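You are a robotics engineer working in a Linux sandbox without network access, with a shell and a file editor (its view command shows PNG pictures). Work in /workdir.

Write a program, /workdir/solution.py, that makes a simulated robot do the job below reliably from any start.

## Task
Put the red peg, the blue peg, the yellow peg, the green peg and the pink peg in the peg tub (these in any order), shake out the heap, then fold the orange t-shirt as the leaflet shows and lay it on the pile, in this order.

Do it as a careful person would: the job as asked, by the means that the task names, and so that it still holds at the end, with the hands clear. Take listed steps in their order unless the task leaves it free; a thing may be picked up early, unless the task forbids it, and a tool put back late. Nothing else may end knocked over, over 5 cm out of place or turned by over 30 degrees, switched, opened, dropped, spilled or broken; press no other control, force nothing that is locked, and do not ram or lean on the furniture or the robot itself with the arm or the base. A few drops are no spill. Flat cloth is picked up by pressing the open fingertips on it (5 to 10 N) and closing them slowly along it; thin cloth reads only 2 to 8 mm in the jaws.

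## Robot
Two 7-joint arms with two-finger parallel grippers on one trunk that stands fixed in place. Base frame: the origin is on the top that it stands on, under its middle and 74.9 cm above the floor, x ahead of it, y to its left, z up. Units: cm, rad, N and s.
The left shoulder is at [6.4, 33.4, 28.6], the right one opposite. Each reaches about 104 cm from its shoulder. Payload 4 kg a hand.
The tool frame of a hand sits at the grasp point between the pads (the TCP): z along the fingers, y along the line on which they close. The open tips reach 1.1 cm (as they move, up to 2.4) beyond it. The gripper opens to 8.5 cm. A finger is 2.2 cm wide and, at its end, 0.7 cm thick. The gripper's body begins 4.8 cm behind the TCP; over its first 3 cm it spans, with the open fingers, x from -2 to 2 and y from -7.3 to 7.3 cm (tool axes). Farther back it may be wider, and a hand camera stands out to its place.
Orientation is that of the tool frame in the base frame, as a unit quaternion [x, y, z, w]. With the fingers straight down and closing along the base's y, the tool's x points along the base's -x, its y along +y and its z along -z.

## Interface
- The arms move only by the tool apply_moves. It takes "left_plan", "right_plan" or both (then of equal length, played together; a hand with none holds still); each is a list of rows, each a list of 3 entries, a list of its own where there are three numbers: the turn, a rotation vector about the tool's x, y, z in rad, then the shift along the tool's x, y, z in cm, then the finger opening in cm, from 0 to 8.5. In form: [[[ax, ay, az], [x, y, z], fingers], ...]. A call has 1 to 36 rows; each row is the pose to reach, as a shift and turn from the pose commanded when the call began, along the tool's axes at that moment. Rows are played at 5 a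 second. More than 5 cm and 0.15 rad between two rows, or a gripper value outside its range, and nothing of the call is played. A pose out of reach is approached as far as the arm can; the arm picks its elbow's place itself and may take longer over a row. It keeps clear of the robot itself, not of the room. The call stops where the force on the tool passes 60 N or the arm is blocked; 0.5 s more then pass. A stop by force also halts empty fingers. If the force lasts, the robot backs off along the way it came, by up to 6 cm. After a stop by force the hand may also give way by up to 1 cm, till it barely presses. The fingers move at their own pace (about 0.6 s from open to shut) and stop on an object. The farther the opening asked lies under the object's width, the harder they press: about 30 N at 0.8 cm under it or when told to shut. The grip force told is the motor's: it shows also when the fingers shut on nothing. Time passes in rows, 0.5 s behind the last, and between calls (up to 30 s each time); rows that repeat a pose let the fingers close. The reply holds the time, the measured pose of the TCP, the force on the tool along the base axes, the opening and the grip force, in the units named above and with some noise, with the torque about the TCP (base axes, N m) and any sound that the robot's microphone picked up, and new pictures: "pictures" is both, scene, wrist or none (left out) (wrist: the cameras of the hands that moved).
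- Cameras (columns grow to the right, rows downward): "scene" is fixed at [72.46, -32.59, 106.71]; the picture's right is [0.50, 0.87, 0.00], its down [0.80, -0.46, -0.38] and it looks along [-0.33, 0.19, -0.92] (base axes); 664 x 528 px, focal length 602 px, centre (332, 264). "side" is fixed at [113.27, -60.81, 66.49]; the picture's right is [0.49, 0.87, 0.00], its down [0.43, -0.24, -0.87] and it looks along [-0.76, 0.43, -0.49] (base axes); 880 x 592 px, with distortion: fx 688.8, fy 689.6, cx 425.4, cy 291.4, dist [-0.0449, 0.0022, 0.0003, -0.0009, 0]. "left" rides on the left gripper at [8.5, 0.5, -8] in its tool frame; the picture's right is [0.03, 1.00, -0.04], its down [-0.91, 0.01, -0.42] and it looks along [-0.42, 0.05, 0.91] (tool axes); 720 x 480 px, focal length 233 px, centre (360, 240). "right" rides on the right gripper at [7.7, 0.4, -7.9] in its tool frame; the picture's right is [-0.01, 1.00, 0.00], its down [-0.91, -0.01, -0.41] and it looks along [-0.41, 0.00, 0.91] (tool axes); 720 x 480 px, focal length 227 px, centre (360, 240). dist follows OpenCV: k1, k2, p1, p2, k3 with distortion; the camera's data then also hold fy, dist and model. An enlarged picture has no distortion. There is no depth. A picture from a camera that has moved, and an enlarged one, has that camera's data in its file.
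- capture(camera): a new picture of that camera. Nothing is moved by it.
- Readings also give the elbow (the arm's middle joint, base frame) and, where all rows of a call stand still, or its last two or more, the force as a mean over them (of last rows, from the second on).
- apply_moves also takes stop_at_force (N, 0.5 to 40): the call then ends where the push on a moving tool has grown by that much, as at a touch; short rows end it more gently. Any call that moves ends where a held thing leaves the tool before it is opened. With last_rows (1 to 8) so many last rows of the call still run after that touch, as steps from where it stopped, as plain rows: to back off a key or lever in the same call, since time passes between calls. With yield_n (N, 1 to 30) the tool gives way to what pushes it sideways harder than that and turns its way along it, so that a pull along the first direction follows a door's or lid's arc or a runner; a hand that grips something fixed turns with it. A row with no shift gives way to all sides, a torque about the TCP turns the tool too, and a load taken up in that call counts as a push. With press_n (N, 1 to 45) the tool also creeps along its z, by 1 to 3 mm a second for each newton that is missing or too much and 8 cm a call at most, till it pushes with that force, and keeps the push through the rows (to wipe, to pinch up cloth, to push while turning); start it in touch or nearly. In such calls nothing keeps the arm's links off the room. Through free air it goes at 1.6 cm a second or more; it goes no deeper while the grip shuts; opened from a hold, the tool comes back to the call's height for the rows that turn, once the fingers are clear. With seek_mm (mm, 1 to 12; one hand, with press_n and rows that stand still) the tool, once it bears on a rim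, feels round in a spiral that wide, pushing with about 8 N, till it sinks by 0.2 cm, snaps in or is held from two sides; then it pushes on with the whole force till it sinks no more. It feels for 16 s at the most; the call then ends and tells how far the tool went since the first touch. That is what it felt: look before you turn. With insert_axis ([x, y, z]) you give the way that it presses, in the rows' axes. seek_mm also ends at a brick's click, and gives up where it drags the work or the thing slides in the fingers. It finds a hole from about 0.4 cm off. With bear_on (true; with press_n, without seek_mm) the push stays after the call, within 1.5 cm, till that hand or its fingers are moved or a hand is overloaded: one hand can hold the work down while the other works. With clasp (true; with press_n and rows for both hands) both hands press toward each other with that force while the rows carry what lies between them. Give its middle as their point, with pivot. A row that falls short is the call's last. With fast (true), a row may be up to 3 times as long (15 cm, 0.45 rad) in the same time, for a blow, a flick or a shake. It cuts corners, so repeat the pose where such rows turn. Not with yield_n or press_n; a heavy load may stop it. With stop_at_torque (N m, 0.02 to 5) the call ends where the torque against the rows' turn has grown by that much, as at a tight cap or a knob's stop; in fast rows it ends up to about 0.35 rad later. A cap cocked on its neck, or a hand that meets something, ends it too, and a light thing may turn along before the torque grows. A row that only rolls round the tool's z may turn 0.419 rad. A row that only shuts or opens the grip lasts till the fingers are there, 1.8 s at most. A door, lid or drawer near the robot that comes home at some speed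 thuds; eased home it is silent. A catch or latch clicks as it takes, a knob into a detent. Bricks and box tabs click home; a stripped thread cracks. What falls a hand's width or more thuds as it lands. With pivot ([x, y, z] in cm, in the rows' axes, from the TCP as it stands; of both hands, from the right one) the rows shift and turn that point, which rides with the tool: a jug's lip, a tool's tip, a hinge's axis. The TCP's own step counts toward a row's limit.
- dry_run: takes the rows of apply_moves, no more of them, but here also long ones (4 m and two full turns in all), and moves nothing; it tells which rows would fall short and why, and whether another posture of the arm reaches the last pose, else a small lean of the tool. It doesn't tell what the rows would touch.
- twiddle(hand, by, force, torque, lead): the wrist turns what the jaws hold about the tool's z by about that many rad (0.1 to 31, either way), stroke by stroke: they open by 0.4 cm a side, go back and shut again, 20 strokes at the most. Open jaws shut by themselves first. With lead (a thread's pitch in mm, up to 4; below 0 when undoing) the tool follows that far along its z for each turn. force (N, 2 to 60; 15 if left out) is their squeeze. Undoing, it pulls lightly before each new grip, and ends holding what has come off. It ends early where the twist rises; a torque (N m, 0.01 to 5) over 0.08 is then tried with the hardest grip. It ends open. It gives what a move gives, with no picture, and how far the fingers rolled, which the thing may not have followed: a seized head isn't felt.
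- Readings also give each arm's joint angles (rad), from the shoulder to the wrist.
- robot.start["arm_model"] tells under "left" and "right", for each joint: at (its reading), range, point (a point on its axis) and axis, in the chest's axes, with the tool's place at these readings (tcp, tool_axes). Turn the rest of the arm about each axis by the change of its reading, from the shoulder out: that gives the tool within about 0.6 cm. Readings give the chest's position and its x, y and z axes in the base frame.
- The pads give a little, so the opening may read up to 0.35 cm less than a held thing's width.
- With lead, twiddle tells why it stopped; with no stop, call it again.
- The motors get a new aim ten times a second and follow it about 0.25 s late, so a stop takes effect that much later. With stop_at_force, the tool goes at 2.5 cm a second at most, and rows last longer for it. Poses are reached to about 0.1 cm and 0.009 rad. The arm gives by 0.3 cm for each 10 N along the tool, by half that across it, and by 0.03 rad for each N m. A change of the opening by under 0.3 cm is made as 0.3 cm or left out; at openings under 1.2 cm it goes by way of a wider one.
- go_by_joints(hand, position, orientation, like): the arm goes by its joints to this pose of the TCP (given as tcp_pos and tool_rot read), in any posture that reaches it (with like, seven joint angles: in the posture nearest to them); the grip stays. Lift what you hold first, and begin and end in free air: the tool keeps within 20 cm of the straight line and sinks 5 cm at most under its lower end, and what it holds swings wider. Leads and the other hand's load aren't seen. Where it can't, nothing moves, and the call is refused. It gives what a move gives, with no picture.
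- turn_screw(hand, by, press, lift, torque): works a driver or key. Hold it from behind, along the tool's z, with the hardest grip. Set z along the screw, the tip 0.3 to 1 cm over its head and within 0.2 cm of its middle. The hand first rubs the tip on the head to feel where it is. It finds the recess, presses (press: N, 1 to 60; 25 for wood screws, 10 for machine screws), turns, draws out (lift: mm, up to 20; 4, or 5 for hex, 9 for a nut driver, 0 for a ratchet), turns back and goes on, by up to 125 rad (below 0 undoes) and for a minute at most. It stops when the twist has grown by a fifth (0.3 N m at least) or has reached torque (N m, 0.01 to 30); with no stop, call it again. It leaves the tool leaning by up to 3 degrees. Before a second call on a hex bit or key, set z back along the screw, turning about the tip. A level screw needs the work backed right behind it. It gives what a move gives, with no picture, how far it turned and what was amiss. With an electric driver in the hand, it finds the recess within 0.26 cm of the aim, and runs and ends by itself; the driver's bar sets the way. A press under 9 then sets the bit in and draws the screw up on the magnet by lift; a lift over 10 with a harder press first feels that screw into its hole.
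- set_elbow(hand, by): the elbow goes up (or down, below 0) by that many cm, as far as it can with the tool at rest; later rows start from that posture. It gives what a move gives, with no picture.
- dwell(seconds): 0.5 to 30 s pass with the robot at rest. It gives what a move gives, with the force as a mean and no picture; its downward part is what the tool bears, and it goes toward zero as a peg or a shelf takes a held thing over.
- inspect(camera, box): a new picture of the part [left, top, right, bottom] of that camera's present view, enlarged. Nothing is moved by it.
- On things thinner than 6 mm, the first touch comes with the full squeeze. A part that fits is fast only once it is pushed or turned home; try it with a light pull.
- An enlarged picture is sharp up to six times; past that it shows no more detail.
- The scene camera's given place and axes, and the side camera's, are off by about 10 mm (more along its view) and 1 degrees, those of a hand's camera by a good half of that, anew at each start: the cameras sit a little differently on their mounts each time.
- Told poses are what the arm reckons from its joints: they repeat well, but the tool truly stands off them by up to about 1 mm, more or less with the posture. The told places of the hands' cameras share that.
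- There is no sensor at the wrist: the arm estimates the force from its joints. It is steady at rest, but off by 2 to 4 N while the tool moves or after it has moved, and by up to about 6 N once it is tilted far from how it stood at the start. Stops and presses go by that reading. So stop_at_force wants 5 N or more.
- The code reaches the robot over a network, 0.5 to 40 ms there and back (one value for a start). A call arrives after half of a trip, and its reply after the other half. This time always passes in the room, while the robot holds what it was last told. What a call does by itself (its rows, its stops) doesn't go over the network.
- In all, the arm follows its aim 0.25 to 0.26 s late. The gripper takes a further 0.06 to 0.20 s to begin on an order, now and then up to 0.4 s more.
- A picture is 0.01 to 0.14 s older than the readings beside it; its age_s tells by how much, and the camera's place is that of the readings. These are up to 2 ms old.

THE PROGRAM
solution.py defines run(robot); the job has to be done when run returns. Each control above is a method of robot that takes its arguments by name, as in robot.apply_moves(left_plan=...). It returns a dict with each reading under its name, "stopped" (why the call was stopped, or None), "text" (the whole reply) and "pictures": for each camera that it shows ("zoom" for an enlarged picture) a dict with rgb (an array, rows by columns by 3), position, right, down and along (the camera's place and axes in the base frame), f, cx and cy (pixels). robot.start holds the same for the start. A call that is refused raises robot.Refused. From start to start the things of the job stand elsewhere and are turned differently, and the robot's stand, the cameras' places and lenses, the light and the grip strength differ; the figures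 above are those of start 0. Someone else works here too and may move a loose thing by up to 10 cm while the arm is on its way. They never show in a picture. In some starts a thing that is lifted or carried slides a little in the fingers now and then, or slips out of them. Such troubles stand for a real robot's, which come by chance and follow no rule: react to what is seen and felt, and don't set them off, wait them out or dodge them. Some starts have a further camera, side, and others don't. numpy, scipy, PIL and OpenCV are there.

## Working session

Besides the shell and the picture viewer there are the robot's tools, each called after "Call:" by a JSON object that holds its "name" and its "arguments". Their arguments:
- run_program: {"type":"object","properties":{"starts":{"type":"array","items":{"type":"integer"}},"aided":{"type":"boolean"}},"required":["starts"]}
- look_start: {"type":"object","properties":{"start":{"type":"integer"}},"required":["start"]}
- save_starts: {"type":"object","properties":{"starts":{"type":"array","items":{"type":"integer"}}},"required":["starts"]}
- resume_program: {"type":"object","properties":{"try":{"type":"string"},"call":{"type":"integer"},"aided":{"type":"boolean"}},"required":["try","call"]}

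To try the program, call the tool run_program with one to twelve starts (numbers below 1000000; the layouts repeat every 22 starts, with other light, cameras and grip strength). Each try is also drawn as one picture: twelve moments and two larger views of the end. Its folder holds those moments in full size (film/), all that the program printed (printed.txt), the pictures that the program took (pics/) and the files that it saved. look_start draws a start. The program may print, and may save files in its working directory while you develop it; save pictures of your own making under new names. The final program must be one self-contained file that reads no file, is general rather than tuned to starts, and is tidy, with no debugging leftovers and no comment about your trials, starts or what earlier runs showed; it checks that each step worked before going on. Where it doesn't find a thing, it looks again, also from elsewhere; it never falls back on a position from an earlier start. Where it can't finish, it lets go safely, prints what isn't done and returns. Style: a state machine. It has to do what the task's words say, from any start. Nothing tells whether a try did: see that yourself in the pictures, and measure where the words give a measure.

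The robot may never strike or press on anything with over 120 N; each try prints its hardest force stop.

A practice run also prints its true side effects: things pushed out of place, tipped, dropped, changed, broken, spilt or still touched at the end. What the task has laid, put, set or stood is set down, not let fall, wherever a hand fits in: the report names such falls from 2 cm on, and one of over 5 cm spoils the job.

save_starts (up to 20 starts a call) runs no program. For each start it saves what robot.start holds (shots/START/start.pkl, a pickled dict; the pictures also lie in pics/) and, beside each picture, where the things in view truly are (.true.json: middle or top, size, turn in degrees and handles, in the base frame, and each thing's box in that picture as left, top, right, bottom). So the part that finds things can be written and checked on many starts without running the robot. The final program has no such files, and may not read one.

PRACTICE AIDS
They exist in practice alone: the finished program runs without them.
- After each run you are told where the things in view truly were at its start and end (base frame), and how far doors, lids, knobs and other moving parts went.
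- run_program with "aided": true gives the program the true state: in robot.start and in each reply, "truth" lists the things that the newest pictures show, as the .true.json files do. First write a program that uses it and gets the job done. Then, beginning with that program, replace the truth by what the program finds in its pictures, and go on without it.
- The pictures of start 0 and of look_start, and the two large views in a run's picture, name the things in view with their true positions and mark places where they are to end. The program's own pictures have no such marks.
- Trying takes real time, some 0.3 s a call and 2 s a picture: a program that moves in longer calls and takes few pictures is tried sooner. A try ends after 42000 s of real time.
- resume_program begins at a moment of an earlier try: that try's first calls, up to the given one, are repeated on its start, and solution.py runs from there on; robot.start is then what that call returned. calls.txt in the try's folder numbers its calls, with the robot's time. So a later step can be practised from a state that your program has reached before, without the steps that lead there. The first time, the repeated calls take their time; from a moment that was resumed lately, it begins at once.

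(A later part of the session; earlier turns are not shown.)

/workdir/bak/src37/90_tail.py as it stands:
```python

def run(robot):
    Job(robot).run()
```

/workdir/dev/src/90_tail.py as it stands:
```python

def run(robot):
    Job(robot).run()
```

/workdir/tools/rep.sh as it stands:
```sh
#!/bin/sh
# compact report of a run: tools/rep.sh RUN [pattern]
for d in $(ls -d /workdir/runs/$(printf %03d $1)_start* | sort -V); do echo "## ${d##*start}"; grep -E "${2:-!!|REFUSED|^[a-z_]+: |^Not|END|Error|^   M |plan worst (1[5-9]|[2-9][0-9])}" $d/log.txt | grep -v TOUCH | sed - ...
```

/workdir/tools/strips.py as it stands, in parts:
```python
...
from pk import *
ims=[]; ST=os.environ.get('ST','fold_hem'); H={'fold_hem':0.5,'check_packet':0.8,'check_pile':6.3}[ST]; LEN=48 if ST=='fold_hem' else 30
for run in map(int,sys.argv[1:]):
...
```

Call:
{"name": "run_program", "arguments": {"starts": [112,114,116,118,120,121,123,124,125,127,129,131], "aided": true}}

```text
start 112: the program ran to its end; ended at 538 s after 276 calls; force stops 0; side effects: none; picture: runs/043_start112/film.png
truly, at the start (base frame, cm): red peg middle [21.2, -16.1, 1.2], turned 96.0 degrees; peg tub inside top [26.3, -4.5, 1.0], turned 2.0 degrees; blue peg middle [26.6, -15.7, 1.2], turned 90.0 degrees; yellow peg middle [12.3, -22.4, 0.3], turned -63.0 degrees; green peg middle [23.3, -25.8, 1.2], turned 86.0 degrees; pink peg middle [29.2, -30.4, 1.2], turned -139.0 degrees; orange t-shirt middle [53.8, 4.0, 2.9], its own corners (two of the hem, then the upper outer ends) [[56.1, -3.6, -0.2], [53.6, 3.3, -0.2], [62.3, 11.1, -0.2], [47.6, -3.1, -0.2]], the middle of its top edge [54.1, 12.7, 0.2], 21% lying open; peg tub middle [26.3, -4.5, 2.4], turned 2.0 degrees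; folding leaflet middle [42.3, 27.5, 13.0], turned 6.0 degrees; peg board middle [26.5, -14.5, 0.2], turned 2.0 degrees
truly, at the end (base frame, cm): red peg middle [29.7, -4.4, 1.6], turned 91.0 degrees; peg tub inside top [26.3, -4.5, 1.0], turned 2.0 degrees; blue peg middle [22.8, -4.5, 1.6], turned 91.0 degrees; yellow peg middle [26.3, -4.6, 1.6], turned -87.0 degrees; green peg middle [27.9, -4.4, 1.6], turned 94.0 degrees; pink peg middle [24.5, -4.7, 1.6], turned -92.0 degrees; orange t-shirt middle [84.8, -13.1, 6.3], its own corners (two of the hem, then the upper outer ends) [[81.5, -4.6, 5.3], [89.1, -7.3, 5.1], [91.1, -9.3, 6.9], [86.3, -9.7, 7.3]], the middle of its top edge [88.1, -2.2, 4.9], 28% lying open; folding leaflet middle [42.3, 27.5, 13.0], turned 6.0 degrees

start 114: the program ran to its end; ended at 484 s after 244 calls; force stops 0; side effects: none; picture: runs/043_start114/film.png
truly, at the start (base frame, cm): red peg middle [17.7, -20.1, 1.2], turned 91.0 degrees; peg tub inside top [23.7, -8.9, 1.0], turned -3.0 degrees; blue peg middle [23.1, -20.1, 1.2], turned 85.0 degrees; yellow peg middle [28.5, -21.0, 1.2], turned 88.0 degrees; green peg middle [10.7, -18.5, 0.3], turned 103.0 degrees; pink peg middle [27.5, -34.4, 1.2], turned -128.0 degrees; orange t-shirt middle [63.2, -1.9, 2.9], its own corners (two of the hem, then the upper outer ends) [[63.6, -9.8, -0.2], [62.9, -2.6, -0.2], [73.1, 2.9, -0.2], [55.5, -7.3, -0.2]], the middle of its top edge [65.6, 6.4, 0.2], 21% lying open; folding leaflet middle [65.9, 23.3, 12.9], turned 3.0 degrees; peg tub middle [23.7, -8.9, 2.4], turned -3.0 degrees; peg board middle [23.2, -18.9, 0.1], turned -3.0 degrees
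truly, at the end (base frame, cm): red peg middle [23.8, -8.5, 1.6], turned 90.0 degrees; peg tub inside top [23.7, -8.9, 1.0], turned -3.0 degrees; blue peg middle [19.9, -8.8, 1.6], turned 94.0 degrees; yellow peg middle [27.3, -9.1, 1.6], turned 86.0 degrees; green peg middle [21.9, -8.5, 1.6], turned 89.0 degrees; pink peg middle [25.9, -9.0, 1.8], turned -93.0 degrees; orange t-shirt middle [92.5, -24.5, 6.1], its own corners (two of the hem, then the upper outer ends) [[90.6, -13.2, 5.5], [99.1, -17.4, 5.4], [94.8, -21.4, 6.4], [89.4, -20.5, 5.8]], the middle of its top edge [97.3, -15.5, 5.0], 29% lying open; folding leaflet middle [65.9, 23.3, 12.9], turned 3.0 degrees

start 116: the program ran to its end; ended at 505 s after 256 calls; force stops 0; side effects: none; picture: runs/043_start116/film.png
truly, at the start (base frame, cm): red peg middle [18.6, -22.6, 1.5], turned 96.0 degrees; peg tub inside top [23.5, -10.9, 1.3], turned 2.0 degrees; blue peg middle [29.8, -37.3, 1.4], turned 75.0 degrees; yellow peg middle [29.4, -22.5, 1.5], turned 93.0 degrees; green peg middle [14.8, -38.2, 1.2], turned -118.0 degrees; pink peg middle [11.4, -14.6, 0.6], turned 75.0 degrees; orange t-shirt middle [59.3, -3.8, 3.1], its own corners (two of the hem, then the upper outer ends) [[63.1, -10.8, 0.1], [59.3, -4.5, 0.1], [66.2, 4.9, 0.1], [54.7, -12.0, 0.1]], the middle of its top edge [57.9, 4.8, 0.5], 21% lying open; peg tub middle [23.5, -10.9, 2.7], turned 2.0 degrees; folding leaflet middle [65.6, 23.1, 13.2], turned 6.0 degrees
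truly, at the end (base frame, cm): red peg middle [26.7, -11.0, 1.9], turned 93.0 degrees; peg tub inside top [23.3, -11.2, 1.3], turned 2.0 degrees; blue peg middle [21.5, -11.1, 1.9], turned 91.0 degrees; yellow peg middle [23.4, -11.1, 1.9], turned 90.0 degrees; green peg middle [25.1, -11.1, 1.9], turned -88.0 degrees; pink peg middle [19.6, -11.3, 1.9], turned 96.0 degrees; orange t-shirt middle [85.8, -24.5, 6.3], its own corners (two of the hem, then the upper outer ends) [[86.3, -15.6, 5.8], [95.6, -20.9, 5.4], [95.8, -21.6, 6.4], [79.5, -18.3, 6.7]], the middle of its top edge [89.8, -13.2, 5.2], 30% lying open; folding leaflet middle [65.6, 23.1, 13.2], turned 6.0 degrees

start 118: the program ran to its end; ended at 416 s after 223 calls; force stops 0; side effects: none; picture: runs/043_start118/film.png
truly, at the start (base frame, cm): red peg middle [23.0, -15.8, 1.5], turned 100.0 degrees; peg tub inside top [27.1, -3.7, 1.3], turned 6.0 degrees; blue peg middle [16.7, -19.8, 0.6], turned -81.0 degrees; yellow peg middle [33.8, -14.9, 1.5], turned 97.0 degrees; green peg middle [32.3, -28.1, 1.5], turned 32.0 degrees; pink peg middle [17.2, -29.5, 0.6], turned -76.0 degrees; orange t-shirt middle [64.5, 9.2, 3.1], its own corners (two of the hem, then the upper outer ends) [[66.7, 1.6, 0.1], [64.3, 8.5, 0.1], [73.1, 16.2, 0.1], [58.2, 2.2, 0.1]], the middle of its top edge [64.9, 17.9, 0.5], 21% lying open; peg tub middle [27.1, -3.7, 2.7], turned 6.0 degrees; folding leaflet middle [51.0, 32.4, 13.2], turned 0.0 degrees; peg board middle [28.2, -13.7, 0.4], turned 6.0 degrees
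truly, at the end (base frame, cm): red peg middle [22.0, -4.7, 1.9], turned 105.0 degrees; peg tub inside top [27.1, -3.8, 1.3], turned 6.0 degrees; blue peg middle [27.3, -4.3, 1.9], turned -87.0 degrees; yellow peg middle [30.9, -3.5, 1.9], turned 94.0 degrees; green peg middle [25.6, -3.5, 1.9], turned 92.0 degrees; pink peg middle [29.4, -3.9, 2.1], turned -80.0 degrees; orange t-shirt middle [91.5, -9.5, 6.3], its own corners (two of the hem, then the upper outer ends) [[83.0, -7.3, 5.5], [91.0, -0.2, 5.6], [93.2, 0.2, 6.0], [83.0, -13.2, 6.0]], the middle of its top edge [83.7, -0.1, 5.2], 30% lying open; folding leaflet middle [51.0, 32.4, 13.2], turned 0.0 degrees

start 120: the program ran to its end; ended at 807 s after 430 calls; force stops 0; side effects: none; picture: runs/043_start120/film.png
truly, at the start (base frame, cm): red peg middle [20.1, -18.7, 1.4], turned 104.0 degrees; peg tub inside top [23.5, -6.4, 1.2], turned 10.0 degrees; blue peg middle [10.1, -9.7, 0.5], turned -104.0 degrees; yellow peg middle [30.8, -17.1, 1.4], turned 101.0 degrees; green peg middle [21.6, -33.1, 1.4], turned 119.0 degrees; pink peg middle [29.6, -31.3, 1.4], turned 44.0 degrees; orange t-shirt middle [57.7, 4.0, 3.1], its own corners (two of the hem, then the upper outer ends) [[61.0, -3.2, 0.0], [57.6, 3.3, 0.0], [65.2, 12.1, 0.0], [52.5, -3.8, 0.0]], the middle of its top edge [56.9, 12.7, 0.4], 20% lying open; folding leaflet middle [43.8, 28.2, 13.2], turned 5.0 degrees; folded cream t-shirt middle [83.3, -11.1, 3.9], turned -16.0 degrees; peg tub middle [23.5, -6.4, 2.6], turned 10.0 degrees; folded blue t-shirt middle [83.7, -11.7, 1.8], turned -18.0 degrees; pile board middle [83.8, -11.4, 0.4], turned -17.0 degrees; peg board middle [25.2, -16.3, 0.4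], turned 10.0 degrees
truly, at the end (base frame, cm): red peg middle [19.9, -6.8, 1.8], turned 101.0 degrees; peg tub inside top [23.5, -6.4, 1.2], turned 10.0 degrees; blue peg middle [23.6, -6.5, 1.8], turned -80.0 degrees; yellow peg middle [26.9, -5.9, 1.8], turned 99.0 degrees; green peg middle [25.0, -5.5, 1.8], turned 101.0 degrees; pink peg middle [21.7, -6.6, 1.8], turned 97.0 degrees; orange t-shirt middle [82.3, -12.0, 6.3], its own corners (two of the hem, then the upper outer ends) [[77.9, -4.5, 6.0], [88.1, -4.8, 5.1], [90.4, -8.6, 6.5], [76.4, -8.5, 6.5]], the middle of its top edge [84.9, -2.4, 5.1], 28% lying open; folding leaflet middle [43.8, 28.2, 13.2], turned 5.0 degrees

start 121: the program ran to its end; ended at 448 s after 244 calls; force stops 0; side effects: none; picture: runs/043_start121/film.png
truly, at the start (base frame, cm): red peg middle [13.2, -18.8, 0.5], turned 103.0 degrees; peg tub inside top [24.8, -9.1, 1.2], turned 3.0 degrees; blue peg middle [25.3, -20.3, 1.4], turned 91.0 degrees; yellow peg middle [30.7, -20.6, 1.4], turned 94.0 degrees; green peg middle [22.1, -30.4, 1.4], turned 87.0 degrees; pink peg middle [30.3, -33.7, 1.4], turned -150.0 degrees; orange t-shirt middle [61.8, 0.4, 3.0], its own corners (two of the hem, then the upper outer ends) [[62.8, -7.5, 0.0], [61.5, -0.3, 0.0], [71.3, 6.0, 0.0], [54.5, -5.7, 0.0]], the middle of its top edge [63.5, 8.9, 0.4], 21% lying open; peg tub middle [24.8, -9.1, 2.6], turned 3.0 degrees; folding leaflet middle [58.7, 27.9, 13.1], turned -3.0 degrees; peg board middle [25.2, -19.1, 0.3], turned 3.0 degrees
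truly, at the end (base frame, cm): red peg middle [24.9, -8.8, 1.8], turned 89.0 degrees; peg tub inside top [24.8, -9.1, 1.2], turned 3.0 degrees; blue peg middle [21.0, -9.4, 1.8], turned 96.0 degrees; yellow peg middle [28.0, -9.1, 1.8], turned 93.0 degrees; green peg middle [22.9, -9.3, 1.8], turned 95.0 degrees; pink peg middle [26.5, -8.6, 3.0], turned -87.0 degrees; orange t-shirt middle [91.4, -18.9, 6.2], its own corners (two of the hem, then the upper outer ends) [[82.6, -15.2, 5.3], [92.3, -12.2, 5.6], [93.0, -11.5, 5.0], [81.7, -21.3, 6.1]], the middle of its top edge [85.8, -7.1, 4.4], 32% lying open; folding leaflet middle [58.7, 28.1, 13.1], turned -3.0 degrees

start 123: the program ran to its end; ended at 555 s after 277 calls; force stops 0; side effects: wa pile board was pushed out of place; wa pile was pushed out of place; picture: runs/043_start123/film.png
truly, at the start (base frame, cm): red peg middle [19.2, -19.5, 1.4], turned 93.0 degrees; peg tub inside top [24.8, -8.1, 1.2], turned -1.0 degrees; blue peg middle [24.6, -19.3, 1.4], turned 87.0 degrees; yellow peg middle [30.0, -20.0, 1.4], turned 90.0 degrees; green peg middle [10.7, -22.5, 0.5], turned -122.0 degrees; pink peg middle [26.4, -32.7, 1.4], turned 157.0 degrees; orange t-shirt middle [53.9, -0.2, 3.1], its own corners (two of the hem, then the upper outer ends) [[55.0, -8.0, 0.0], [53.6, -0.9, 0.0], [63.3, 5.5, 0.0], [46.6, -6.3, 0.0]], the middle of its top edge [55.4, 8.4, 0.4], 21% lying open; folding leaflet middle [51.3, 25.2, 13.2], turned 2.0 degrees; peg tub middle [24.8, -8.1, 2.6], turned -1.0 degrees
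truly, at the end (base frame, cm): red peg middle [28.2, -7.9, 1.8], turned 90.0 degrees; peg tub inside top [24.8, -8.1, 1.2], turned -1.0 degrees; blue peg middle [21.2, -8.1, 1.8], turned 91.0 degrees; yellow peg middle [25.2, -7.9, 1.8], turned 92.0 degrees; green peg middle [23.0, -7.8, 2.2], turned -87.0 degrees; pink peg middle [26.6, -8.0, 3.0], turned 91.0 degrees; orange t-shirt middle [105.7, -9.5, 6.3], its own corners (two of the hem, then the upper outer ends) [[101.5, -1.4, 5.7], [107.0, 0.9, 5.9], [112.1, -4.3, 6.5], [103.9, -6.5, 6.3]], the middle of its top edge [105.4, 2.4, 5.1], 27% lying open; folding leaflet middle [51.3, 25.2, 13.2], turned 2.0 degrees

start 124: the program ran to its end; ended at 526 s after 263 calls; force stops 0; side effects: none; picture: runs/043_start124/film.png
truly, at the start (base frame, cm): red peg middle [28.3, -26.7, 1.0], turned -177.0 degrees; peg tub inside top [16.9, -21.2, 0.8], turned 89.0 degrees; blue peg middle [28.1, -21.3, 1.0], turned 177.0 degrees; yellow peg middle [28.7, -15.9, 1.0], turned -180.0 degrees; green peg middle [40.9, -32.4, 0.6], turned -117.0 degrees; pink peg middle [24.2, -35.0, 0.1], turned -87.0 degrees; orange t-shirt middle [10.0, 15.5, 2.7], its own corners (two of the hem, then the upper outer ends) [[17.8, 16.6, -0.4], [10.7, 15.2, -0.4], [4.3, 25.0, -0.4], [16.0, 8.3, -0.4]], the middle of its top edge [1.4, 17.1, 0.0], 21% lying open; peg board middle [26.9, -21.3, 0.0], turned 89.0 degrees
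truly, at the end (base frame, cm): red peg middle [16.9, -25.0, 1.4], turned 180.0 degrees; peg tub inside top [16.9, -21.0, 0.8], turned 90.0 degrees; blue peg middle [16.8, -17.4, 1.4], turned -180.0 degrees; yellow peg middle [16.9, -21.2, 1.4], turned -174.0 degrees; green peg middle [16.8, -23.3, 1.6], turned -177.0 degrees; pink peg middle [16.3, -19.3, 1.4], turned 180.0 degrees; orange t-shirt middle [32.1, 40.7, 5.9], its own corners (two of the hem, then the upper outer ends) [[26.0, 31.2, 4.9], [21.8, 40.4, 5.0], [25.9, 43.7, 5.9], [31.1, 37.2, 6.2]], the middle of its top edge [22.4, 35.0, 4.7], 27% lying open; folded cream t-shirt middle [30.2, 40.6, 3.5], turned 121.0 degrees; folded blue t-shirt middle [30.0, 41.7, 1.4], turned 118.0 degrees; pile board middle [30.1, 41.0, 0.0], turned 120.0 degrees

start 125: the program ran to its end; ended at 599 s after 318 calls; force stops 0; side effects: none; picture: runs/043_start125/film.png
truly, at the start (base frame, cm): red peg middle [19.2, -37.5, 0.1], turned -40.0 degrees; peg tub inside top [28.3, -10.6, 0.8], turned 5.0 degrees; blue peg middle [29.3, -21.8, 1.0], turned 93.0 degrees; yellow peg middle [34.7, -21.9, 1.0], turned 96.0 degrees; green peg middle [17.1, -28.4, 0.1], turned 114.0 degrees; pink peg middle [33.6, -36.8, 0.8], turned -141.0 degrees; orange t-shirt middle [65.0, 1.7, 2.6], its own corners (two of the hem, then the upper outer ends) [[65.5, -6.2, -0.4], [64.7, 1.0, -0.4], [74.8, 6.7, -0.4], [57.4, -3.9, -0.4]], the middle of its top edge [67.2, 10.1, 0.0], 20% lying open; folding leaflet middle [52.4, 27.0, 12.7], turned 11.0 degrees; peg tub middle [28.3, -10.6, 2.2], turned 5.0 degrees
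truly, at the end (base frame, cm): red peg middle [30.7, -10.4, 1.6], turned -84.0 degrees; peg tub inside top [28.3, -10.6, 0.8], turned 5.0 degrees; blue peg middle [24.3, -11.4, 1.4], turned 97.0 degrees; yellow peg middle [32.1, -10.2, 1.4], turned 93.0 degrees; green peg middle [28.6, -10.9, 1.4], turned 96.0 degrees; pink peg middle [25.9, -10.9, 1.4], turned -84.0 degrees; orange t-shirt middle [98.9, -13.0, 5.9], its own corners (two of the hem, then the upper outer ends) [[93.3, -6.6, 5.2], [103.2, -6.0, 5.3], [103.4, -9.1, 6.1], [92.0, -12.2, 6.3]], the middle of its top edge [97.0, -0.9, 4.4], 28% lying open; folding leaflet middle [52.4, 27.0, 12.7], turned 11.0 degrees

start 127: the program ran to its end; ended at 509 s after 253 calls; force stops 0; side effects: none; picture: runs/043_start127/film.png
truly, at the start (base frame, cm): red peg middle [17.6, -30.3, 0.5], turned 8.0 degrees; peg tub inside top [19.4, -16.7, 1.2], turned 86.0 degrees; blue peg middle [30.5, -17.4, 1.4], turned 174.0 degrees; yellow peg middle [31.5, -12.1, 1.4], turned 177.0 degrees; green peg middle [46.7, -25.5, 0.7], turned -118.0 degrees; pink peg middle [43.1, -14.0, 1.4], turned -83.0 degrees; orange t-shirt middle [14.9, 16.5, 3.1], its own corners (two of the hem, then the upper outer ends) [[22.7, 18.0, 0.1], [15.6, 16.2, 0.1], [8.7, 25.6, 0.0], [21.4, 9.6, 0.0]], the middle of its top edge [6.3, 17.6, 0.4], 21% lying open; peg board middle [29.3, -17.4, 0.4], turned 86.0 degrees
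truly, at the end (base frame, cm): red peg middle [20.5, -16.5, 1.8], turned -5.0 degrees; peg tub inside top [20.1, -16.5, 1.2], turned 86.0 degrees; blue peg middle [20.2, -20.5, 1.8], turned 176.0 degrees; yellow peg middle [20.7, -13.2, 1.8], turned 175.0 degrees; green peg middle [20.9, -15.0, 2.0], turned 176.0 degrees; pink peg middle [20.3, -18.7, 2.0], turned -5.0 degrees; orange t-shirt middle [38.9, 45.4, 6.5], its own corners (two of the hem, then the upper outer ends) [[30.2, 39.7, 5.5], [28.7, 46.8, 6.0], [35.3, 50.7, 6.9], [37.7, 40.9, 6.2]], the middle of its top edge [28.6, 44.2, 5.2], 26% lying open; folded cream t-shirt middle [37.5, 45.5, 3.9], turned 101.0 degrees; folded blue t-shirt middle [37.3, 45.7, 1.8], turned 99.0 degrees; pile board middle [37.5, 46.0, 0.4], turned 100.0 degrees

start 129: the program ran to its end; ended at 823 s after 422 calls; force stops 0; side effects: none; picture: runs/043_start129/film.png
truly, at the start (base frame, cm): red peg middle [27.7, -31.4, -0.1], turned 29.0 degrees; peg tub inside top [19.2, -18.0, 0.6], turned 89.0 degrees; blue peg middle [30.4, -18.3, 0.8], turned 177.0 degrees; yellow peg middle [31.1, -12.9, 0.8], turned 180.0 degrees; green peg middle [43.2, -26.8, 0.8], turned -85.0 degrees; pink peg middle [40.3, -15.1, 0.8], turned -174.0 degrees; orange t-shirt middle [13.1, 16.2, 2.5], its own corners (two of the hem, then the upper outer ends) [[20.8, 18.4, -0.5], [13.9, 16.0, -0.5], [6.1, 24.7, -0.6], [20.2, 9.9, -0.6]], the middle of its top edge [4.5, 16.5, -0.2], 20% lying open
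truly, at the end (base frame, cm): red peg middle [20.1, -21.1, 1.2], turned -3.0 degrees; peg tub inside top [19.9, -17.3, 0.6], turned 86.0 degrees; blue peg middle [19.9, -13.5, 1.2], turned 174.0 degrees; yellow peg middle [20.2, -17.6, 1.2], turned 178.0 degrees; green peg middle [20.1, -19.6, 1.4], turned -179.0 degrees; pink peg middle [19.9, -15.5, 1.2], turned -180.0 degrees; orange t-shirt middle [31.4, 46.9, 5.7], its own corners (two of the hem, then the upper outer ends) [[26.6, 40.6, 5.5], [22.9, 48.5, 4.9], [25.9, 51.0, 6.6], [29.6, 40.4, 5.7]], the middle of its top edge [19.6, 43.2, 4.4], 29% lying open; folded cream t-shirt middle [30.7, 46.9, 3.3], turned 107.0 degrees; folded blue t-shirt middle [30.5, 47.4, 1.2], turned 104.0 degrees; pile board middle [30.7, 47.4, -0.2], turned 106.0 degrees

start 131: the program ran to its end; ended at 470 s after 266 calls; force stops 0; side effects: none; picture: runs/043_start131/film.png
truly, at the start (base frame, cm): red peg middle [53.8, -44.3, 1.1], turned 178.0 degrees; peg tub inside top [42.9, -37.7, 0.9], turned 84.0 degrees; blue peg middle [54.1, -38.9, 1.1], turned 172.0 degrees; yellow peg middle [51.3, -52.3, 0.2], turned 130.0 degrees; green peg middle [69.0, -36.5, 1.1], turned 72.0 degrees; pink peg middle [64.8, -53.6, 0.2], turned 45.0 degrees; orange t-shirt middle [37.7, -8.3, 2.8], its own corners (two of the hem, then the upper outer ends) [[45.6, -8.1, -0.2], [38.3, -8.7, -0.2], [33.1, 1.7, -0.3], [42.9, -16.2, -0.3]], the middle of its top edge [29.4, -5.8, 0.2], 21% lying open; folding leaflet middle [16.3, 0.2, 12.9], turned 83.0 degrees
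truly, at the end (base frame, cm): red peg middle [43.6, -34.1, 1.5], turned 176.0 degrees; peg tub inside top [42.9, -37.7, 0.9], turned 84.0 degrees; blue peg middle [42.8, -41.1, 1.5], turned 175.0 degrees; yellow peg middle [43.3, -37.8, 1.5], turned -5.0 degrees; green peg middle [43.2, -39.5, 1.5], turned -8.0 degrees; pink peg middle [43.6, -35.8, 1.5], turned -3.0 degrees; orange t-shirt middle [58.7, 30.0, 6.2], its own corners (two of the hem, then the upper outer ends) [[50.0, 26.1, 4.9], [51.4, 34.3, 5.1], [51.2, 34.0, 5.2], [57.7, 24.8, 6.6]], the middle of its top edge [47.3, 29.4, 4.9], 27% lying open; peg tub middle [42.9, -37.7, 2.3], turned 84.0 degrees; folded cream t-shirt middle [57.4, 29.9, 3.7], turned 92.0 degrees; peg board middle [52.9, -38.7, 0.1], turned 84.0 degrees; folded blue t-shirt middle [57.3, 30.2, 1.5], turned 90.0 degrees; pile board middle [57.5, 30.4, 0.1], turned 91.0 degrees
```

```bash
cd /workdir; W=170 tools/rep.sh 43 '!!|REFUSED|^[a-z_]+: |^Not|END|Error|^   M c[0-9]+ check_pile' | grep -v 'TOUCH\|CAP\|!! hardest' | sed 's/ at \[.*//; s/check_pile //' | uniq -c | cut -c6-; ST=check_pile python3 tools/strips.py 43
```

```text
 1 ## 112
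 1 M c262 collar=1.31 length=22.7 width=18.2 dv=0.176 du=0.802 turn=3.58 edges=1.88 out=0.443 pull=0.537 nu=0.375 nv=11.6
 1 END t=538.1 real=3497 cpu=65
 1 ## 114
 1 M c228 collar=0.684 length=21.7 width=19.7 dv=0.612 du=-0.788 turn=1.56 edges=1.49 out=0.931 pull=1.13 nu=-1.15 nv=11.4
 1 END t=484.4 real=3184 cpu=48
 1 ## 116
 1 M c229 collar=0.413 length=23.8 width=19.2 dv=0.216 du=-1.67 turn=-0.907 edges=2.03 out=0.325 pull=1.44 nu=-1.48 nv=11.9
 1 END t=504.6 real=3213 cpu=51
 1 ## 118
 1 M c209 collar=0.85 length=23.3 width=19.4 dv=0.0421 du=0.829 turn=2.51 edges=1.58 out=0.871 pull=0.804 nu=0.642 nv=11.8
 1 END t=416.0 real=2950 cpu=41
 1 ## 120
 1 M c205 collar=0.338 length=22.7 width=20.3 dv=-0.391 du=-2.16 turn=-8.39 edges=4.39 out=0.619 pull=4.21 nu=-3.96 nv=10.8
 1 c209 apply_m10 L[59,3.1,9.3] h11 l[-0,0] o0.03 F[-1,-2,-0] sw5 !! stopped in row 7 (left hand): the held thing left the tool
 1 straighten: what was held left the fingers
 1 M c218 collar=0.293 length=22.8 width=20.2 dv=-0.325 du=-2.22 turn=-8.01 edges=4.34 out=0.569 pull=4.15 nu=-3.98 nv=10.9
 1 M c238 collar=1.16 length=22.6 width=19.9 dv=0.146 du=-1.61 turn=-5.03 edges=3.04 out=0.631 pull=1.74 nu=-1.59 nv=11.6
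 1 M c248 collar=1.62 length=22.9 width=20.7 dv=0.442 du=-0.89 turn=-1.53 edges=2.09 out=0.935 pull=0.429 nu=0.399 nv=11.7
 1 M c396 collar=1.13 length=21.6 width=19.9 dv=-0.234 du=0.784 turn=0.503 edges=1.38 out=0.367 pull=2.04 nu=1.58 nv=10.6
 1 M c416 collar=0.582 length=22.1 width=19.5 dv=0.521 du=0.431 turn=-2.73 edges=1.39 out=0.495 pull=0.739 nu=-0.0824 nv=11.1
 1 END t=807.5 real=6445 cpu=84
 1 ## 121
 1 M c207 collar=2.1 length=24.9 width=19.5 dv=0.296 du=0.823 turn=2.73 edges=1.76 out=0.84 pull=3.52 nu=3.24 nv=12
 1 M c228 collar=0.707 length=24.2 width=19.4 dv=0.695 du=-0.235 turn=-4.99 edges=2.16 out=0.963 pull=1.32 nu=-0.965 nv=12.7
 1 END t=447.9 real=3175 cpu=42
 1 ## 123
 1 c82 apply_m8 R[28.7,-17,10.9] h-50 l[-5,14] o0.6 F[0,0,0] sw3 !! stopped in row 5 (right hand): the held thing left the tool
 1 stow_peg: what was held left the fingers
 1 fetch_pile: the hands did not hold the board
 1 M c246 collar=1.58 length=22.6 width=18.1 dv=-0.718 du=-0.141 turn=3.67 edges=1.48 out=0.537 pull=1.59 nu=-0.908 nv=10.5
 1 return_pile: the hands did not hold the board
 4 return_pile: the arms can't get there
 1 Not done: put the pile back in its place
 1 END t=554.8 real=3395 cpu=59
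 1 ## 124
 1 M c235 collar=0.834 length=22.6 width=17.8 dv=-0.473 du=1.08 turn=2.77 edges=2.21 out=0.866 pull=1.01 nu=0.894 nv=10.9
 1 END t=526.1 real=3210 cpu=55
 1 ## 125
 1 M c281 collar=0.941 length=22.6 width=18.4 dv=-0.282 du=-1.44 turn=-5.92 edges=2.92 out=0.809 pull=2.32 nu=-1.99 nv=11.2
 1 M c303 collar=1.66 length=23.7 width=18 dv=1.41 du=-0.789 turn=-0.799 edges=1.95 out=1.02 pull=0.708 nu=0.558 nv=12.8
 1 END t=599.3 real=4782 cpu=54
 1 ## 127
 1 M c237 collar=0.897 length=21.6 width=17.8 dv=-0.467 du=-0.0122 turn=3.15 edges=1.64 out=0.693 pull=1.12 nu=-0.2 nv=10.4
 1 END t=509.0 real=3453 cpu=59
 1 ## 129
 1 M c219 collar=0.928 length=24.4 width=17.4 dv=-0.276 du=-0.768 turn=-4.98 edges=2.59 out=0.744 pull=0.854 nu=-0.948 nv=11.6
 1 M c373 collar=1.5 length=23.7 width=18.5 dv=0.626 du=0.0527 turn=-3.46 edges=1.58 out=1.17 pull=2.16 nu=-1.69 nv=11.9
 1 M c395 collar=0.719 length=23.5 width=18.4 dv=0.821 du=0.31 turn=0.925 edges=1.25 out=0.713 pull=0.217 nu=-0.117 nv=12.4
 1 END t=823.5 real=6179 cpu=90
 1 ## 131
 1 M c231 collar=2.02 length=23.5 width=18 dv=-0.643 du=0.417 turn=-0.366 edges=0.978 out=0.515 pull=2.38 nu=1.98 nv=10.5
 1 M c251 collar=1.49 length=23.3 width=17.7 dv=0.119 du=-0.0896 turn=-5.93 edges=1.94 out=0.62 pull=0.668 nu=-0.242 nv=11.5
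 1 END t=470.1 real=3491 cpu=48
/workdir/view/a.png (720, 1800, 3)
```

View /workdir/view/a.png

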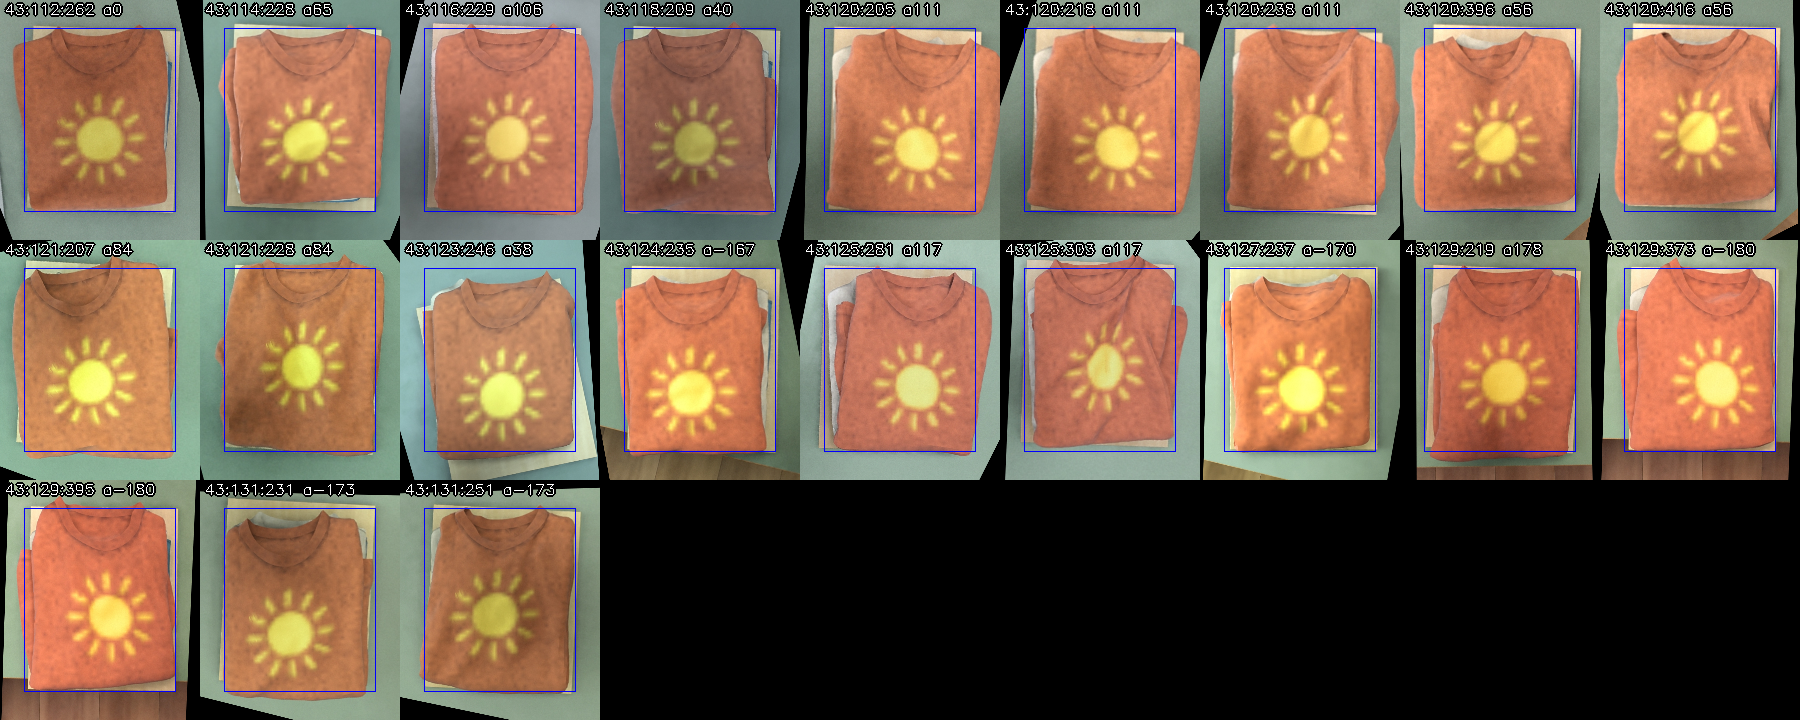

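```bash
cd /workdir && ls && ls dev/src tools && wc -l dev/src/* && cat build.sh && ls runs | tail -15
```

```text
bak
build.sh
dev
pics
runs
shots
solution.py
start0
tools
view
dev/src:
00_head.py
10_arms.py
20_view.py
22_eyes.py
25_room.py
30_shirt.py
35_layout.py
40_cloth.py
50_job.py
60_spread.py
70_fold.py
90_tail.py

tools:
bed.py
boardcheck.py
cam.py
carry.py
chain.py
cl.sh
colours.py
dbg.py
dry.py
ed.py
expo.py
fake.py
fan.py
gain.py
gaps.py
last.py
layreg.py
lays.py
lb.py
leaf.py
lg.py
mkrooms.py
montage.py
moved.py
mr.py
names.py
outl.py
ov.py
pegcheck.py
percheck.py
pick.py
pilecheck.py
piles.py
pinches.py
pk.py
raw.py
rep.sh
seq.py
skew.py
skew2.py
slip.py
st.sh
state.py
strips.py
styles.py
surv.py
survp.py
tmp.py
tones.py
tr.py
truth.py
    94 dev/src/00_head.py
   468 dev/src/10_arms.py
   139 dev/src/20_view.py
    67 dev/src/22_eyes.py
   266 dev/src/25_room.py
   223 dev/src/30_shirt.py
    53 dev/src/35_layout.py
   279 dev/src/40_cloth.py
   256 dev/src/50_job.py
   203 dev/src/60_spread.py
   251 dev/src/70_fold.py
     3 dev/src/90_tail.py
  2302 total
#!/bin/sh
cd /workdir
if [ "$1" = final ]; then cat dev/src/*.py > solution.py; else cat dev/src/[0-8]*.py $EXTRA dev/src/90_tail.py dev/hooks.py $AFTER > solution.py; fi
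python3 -c "import ast;ast.parse(open('/workdir/solution.py').read())"; wc -l solution.py
python3 tools/names.py
040_start96
041_start96
042_start96
043_start112
043_start114
043_start116
043_start118
043_start120
043_start121
043_start123
043_start124
043_start125
043_start127
043_start129
043_start131
```

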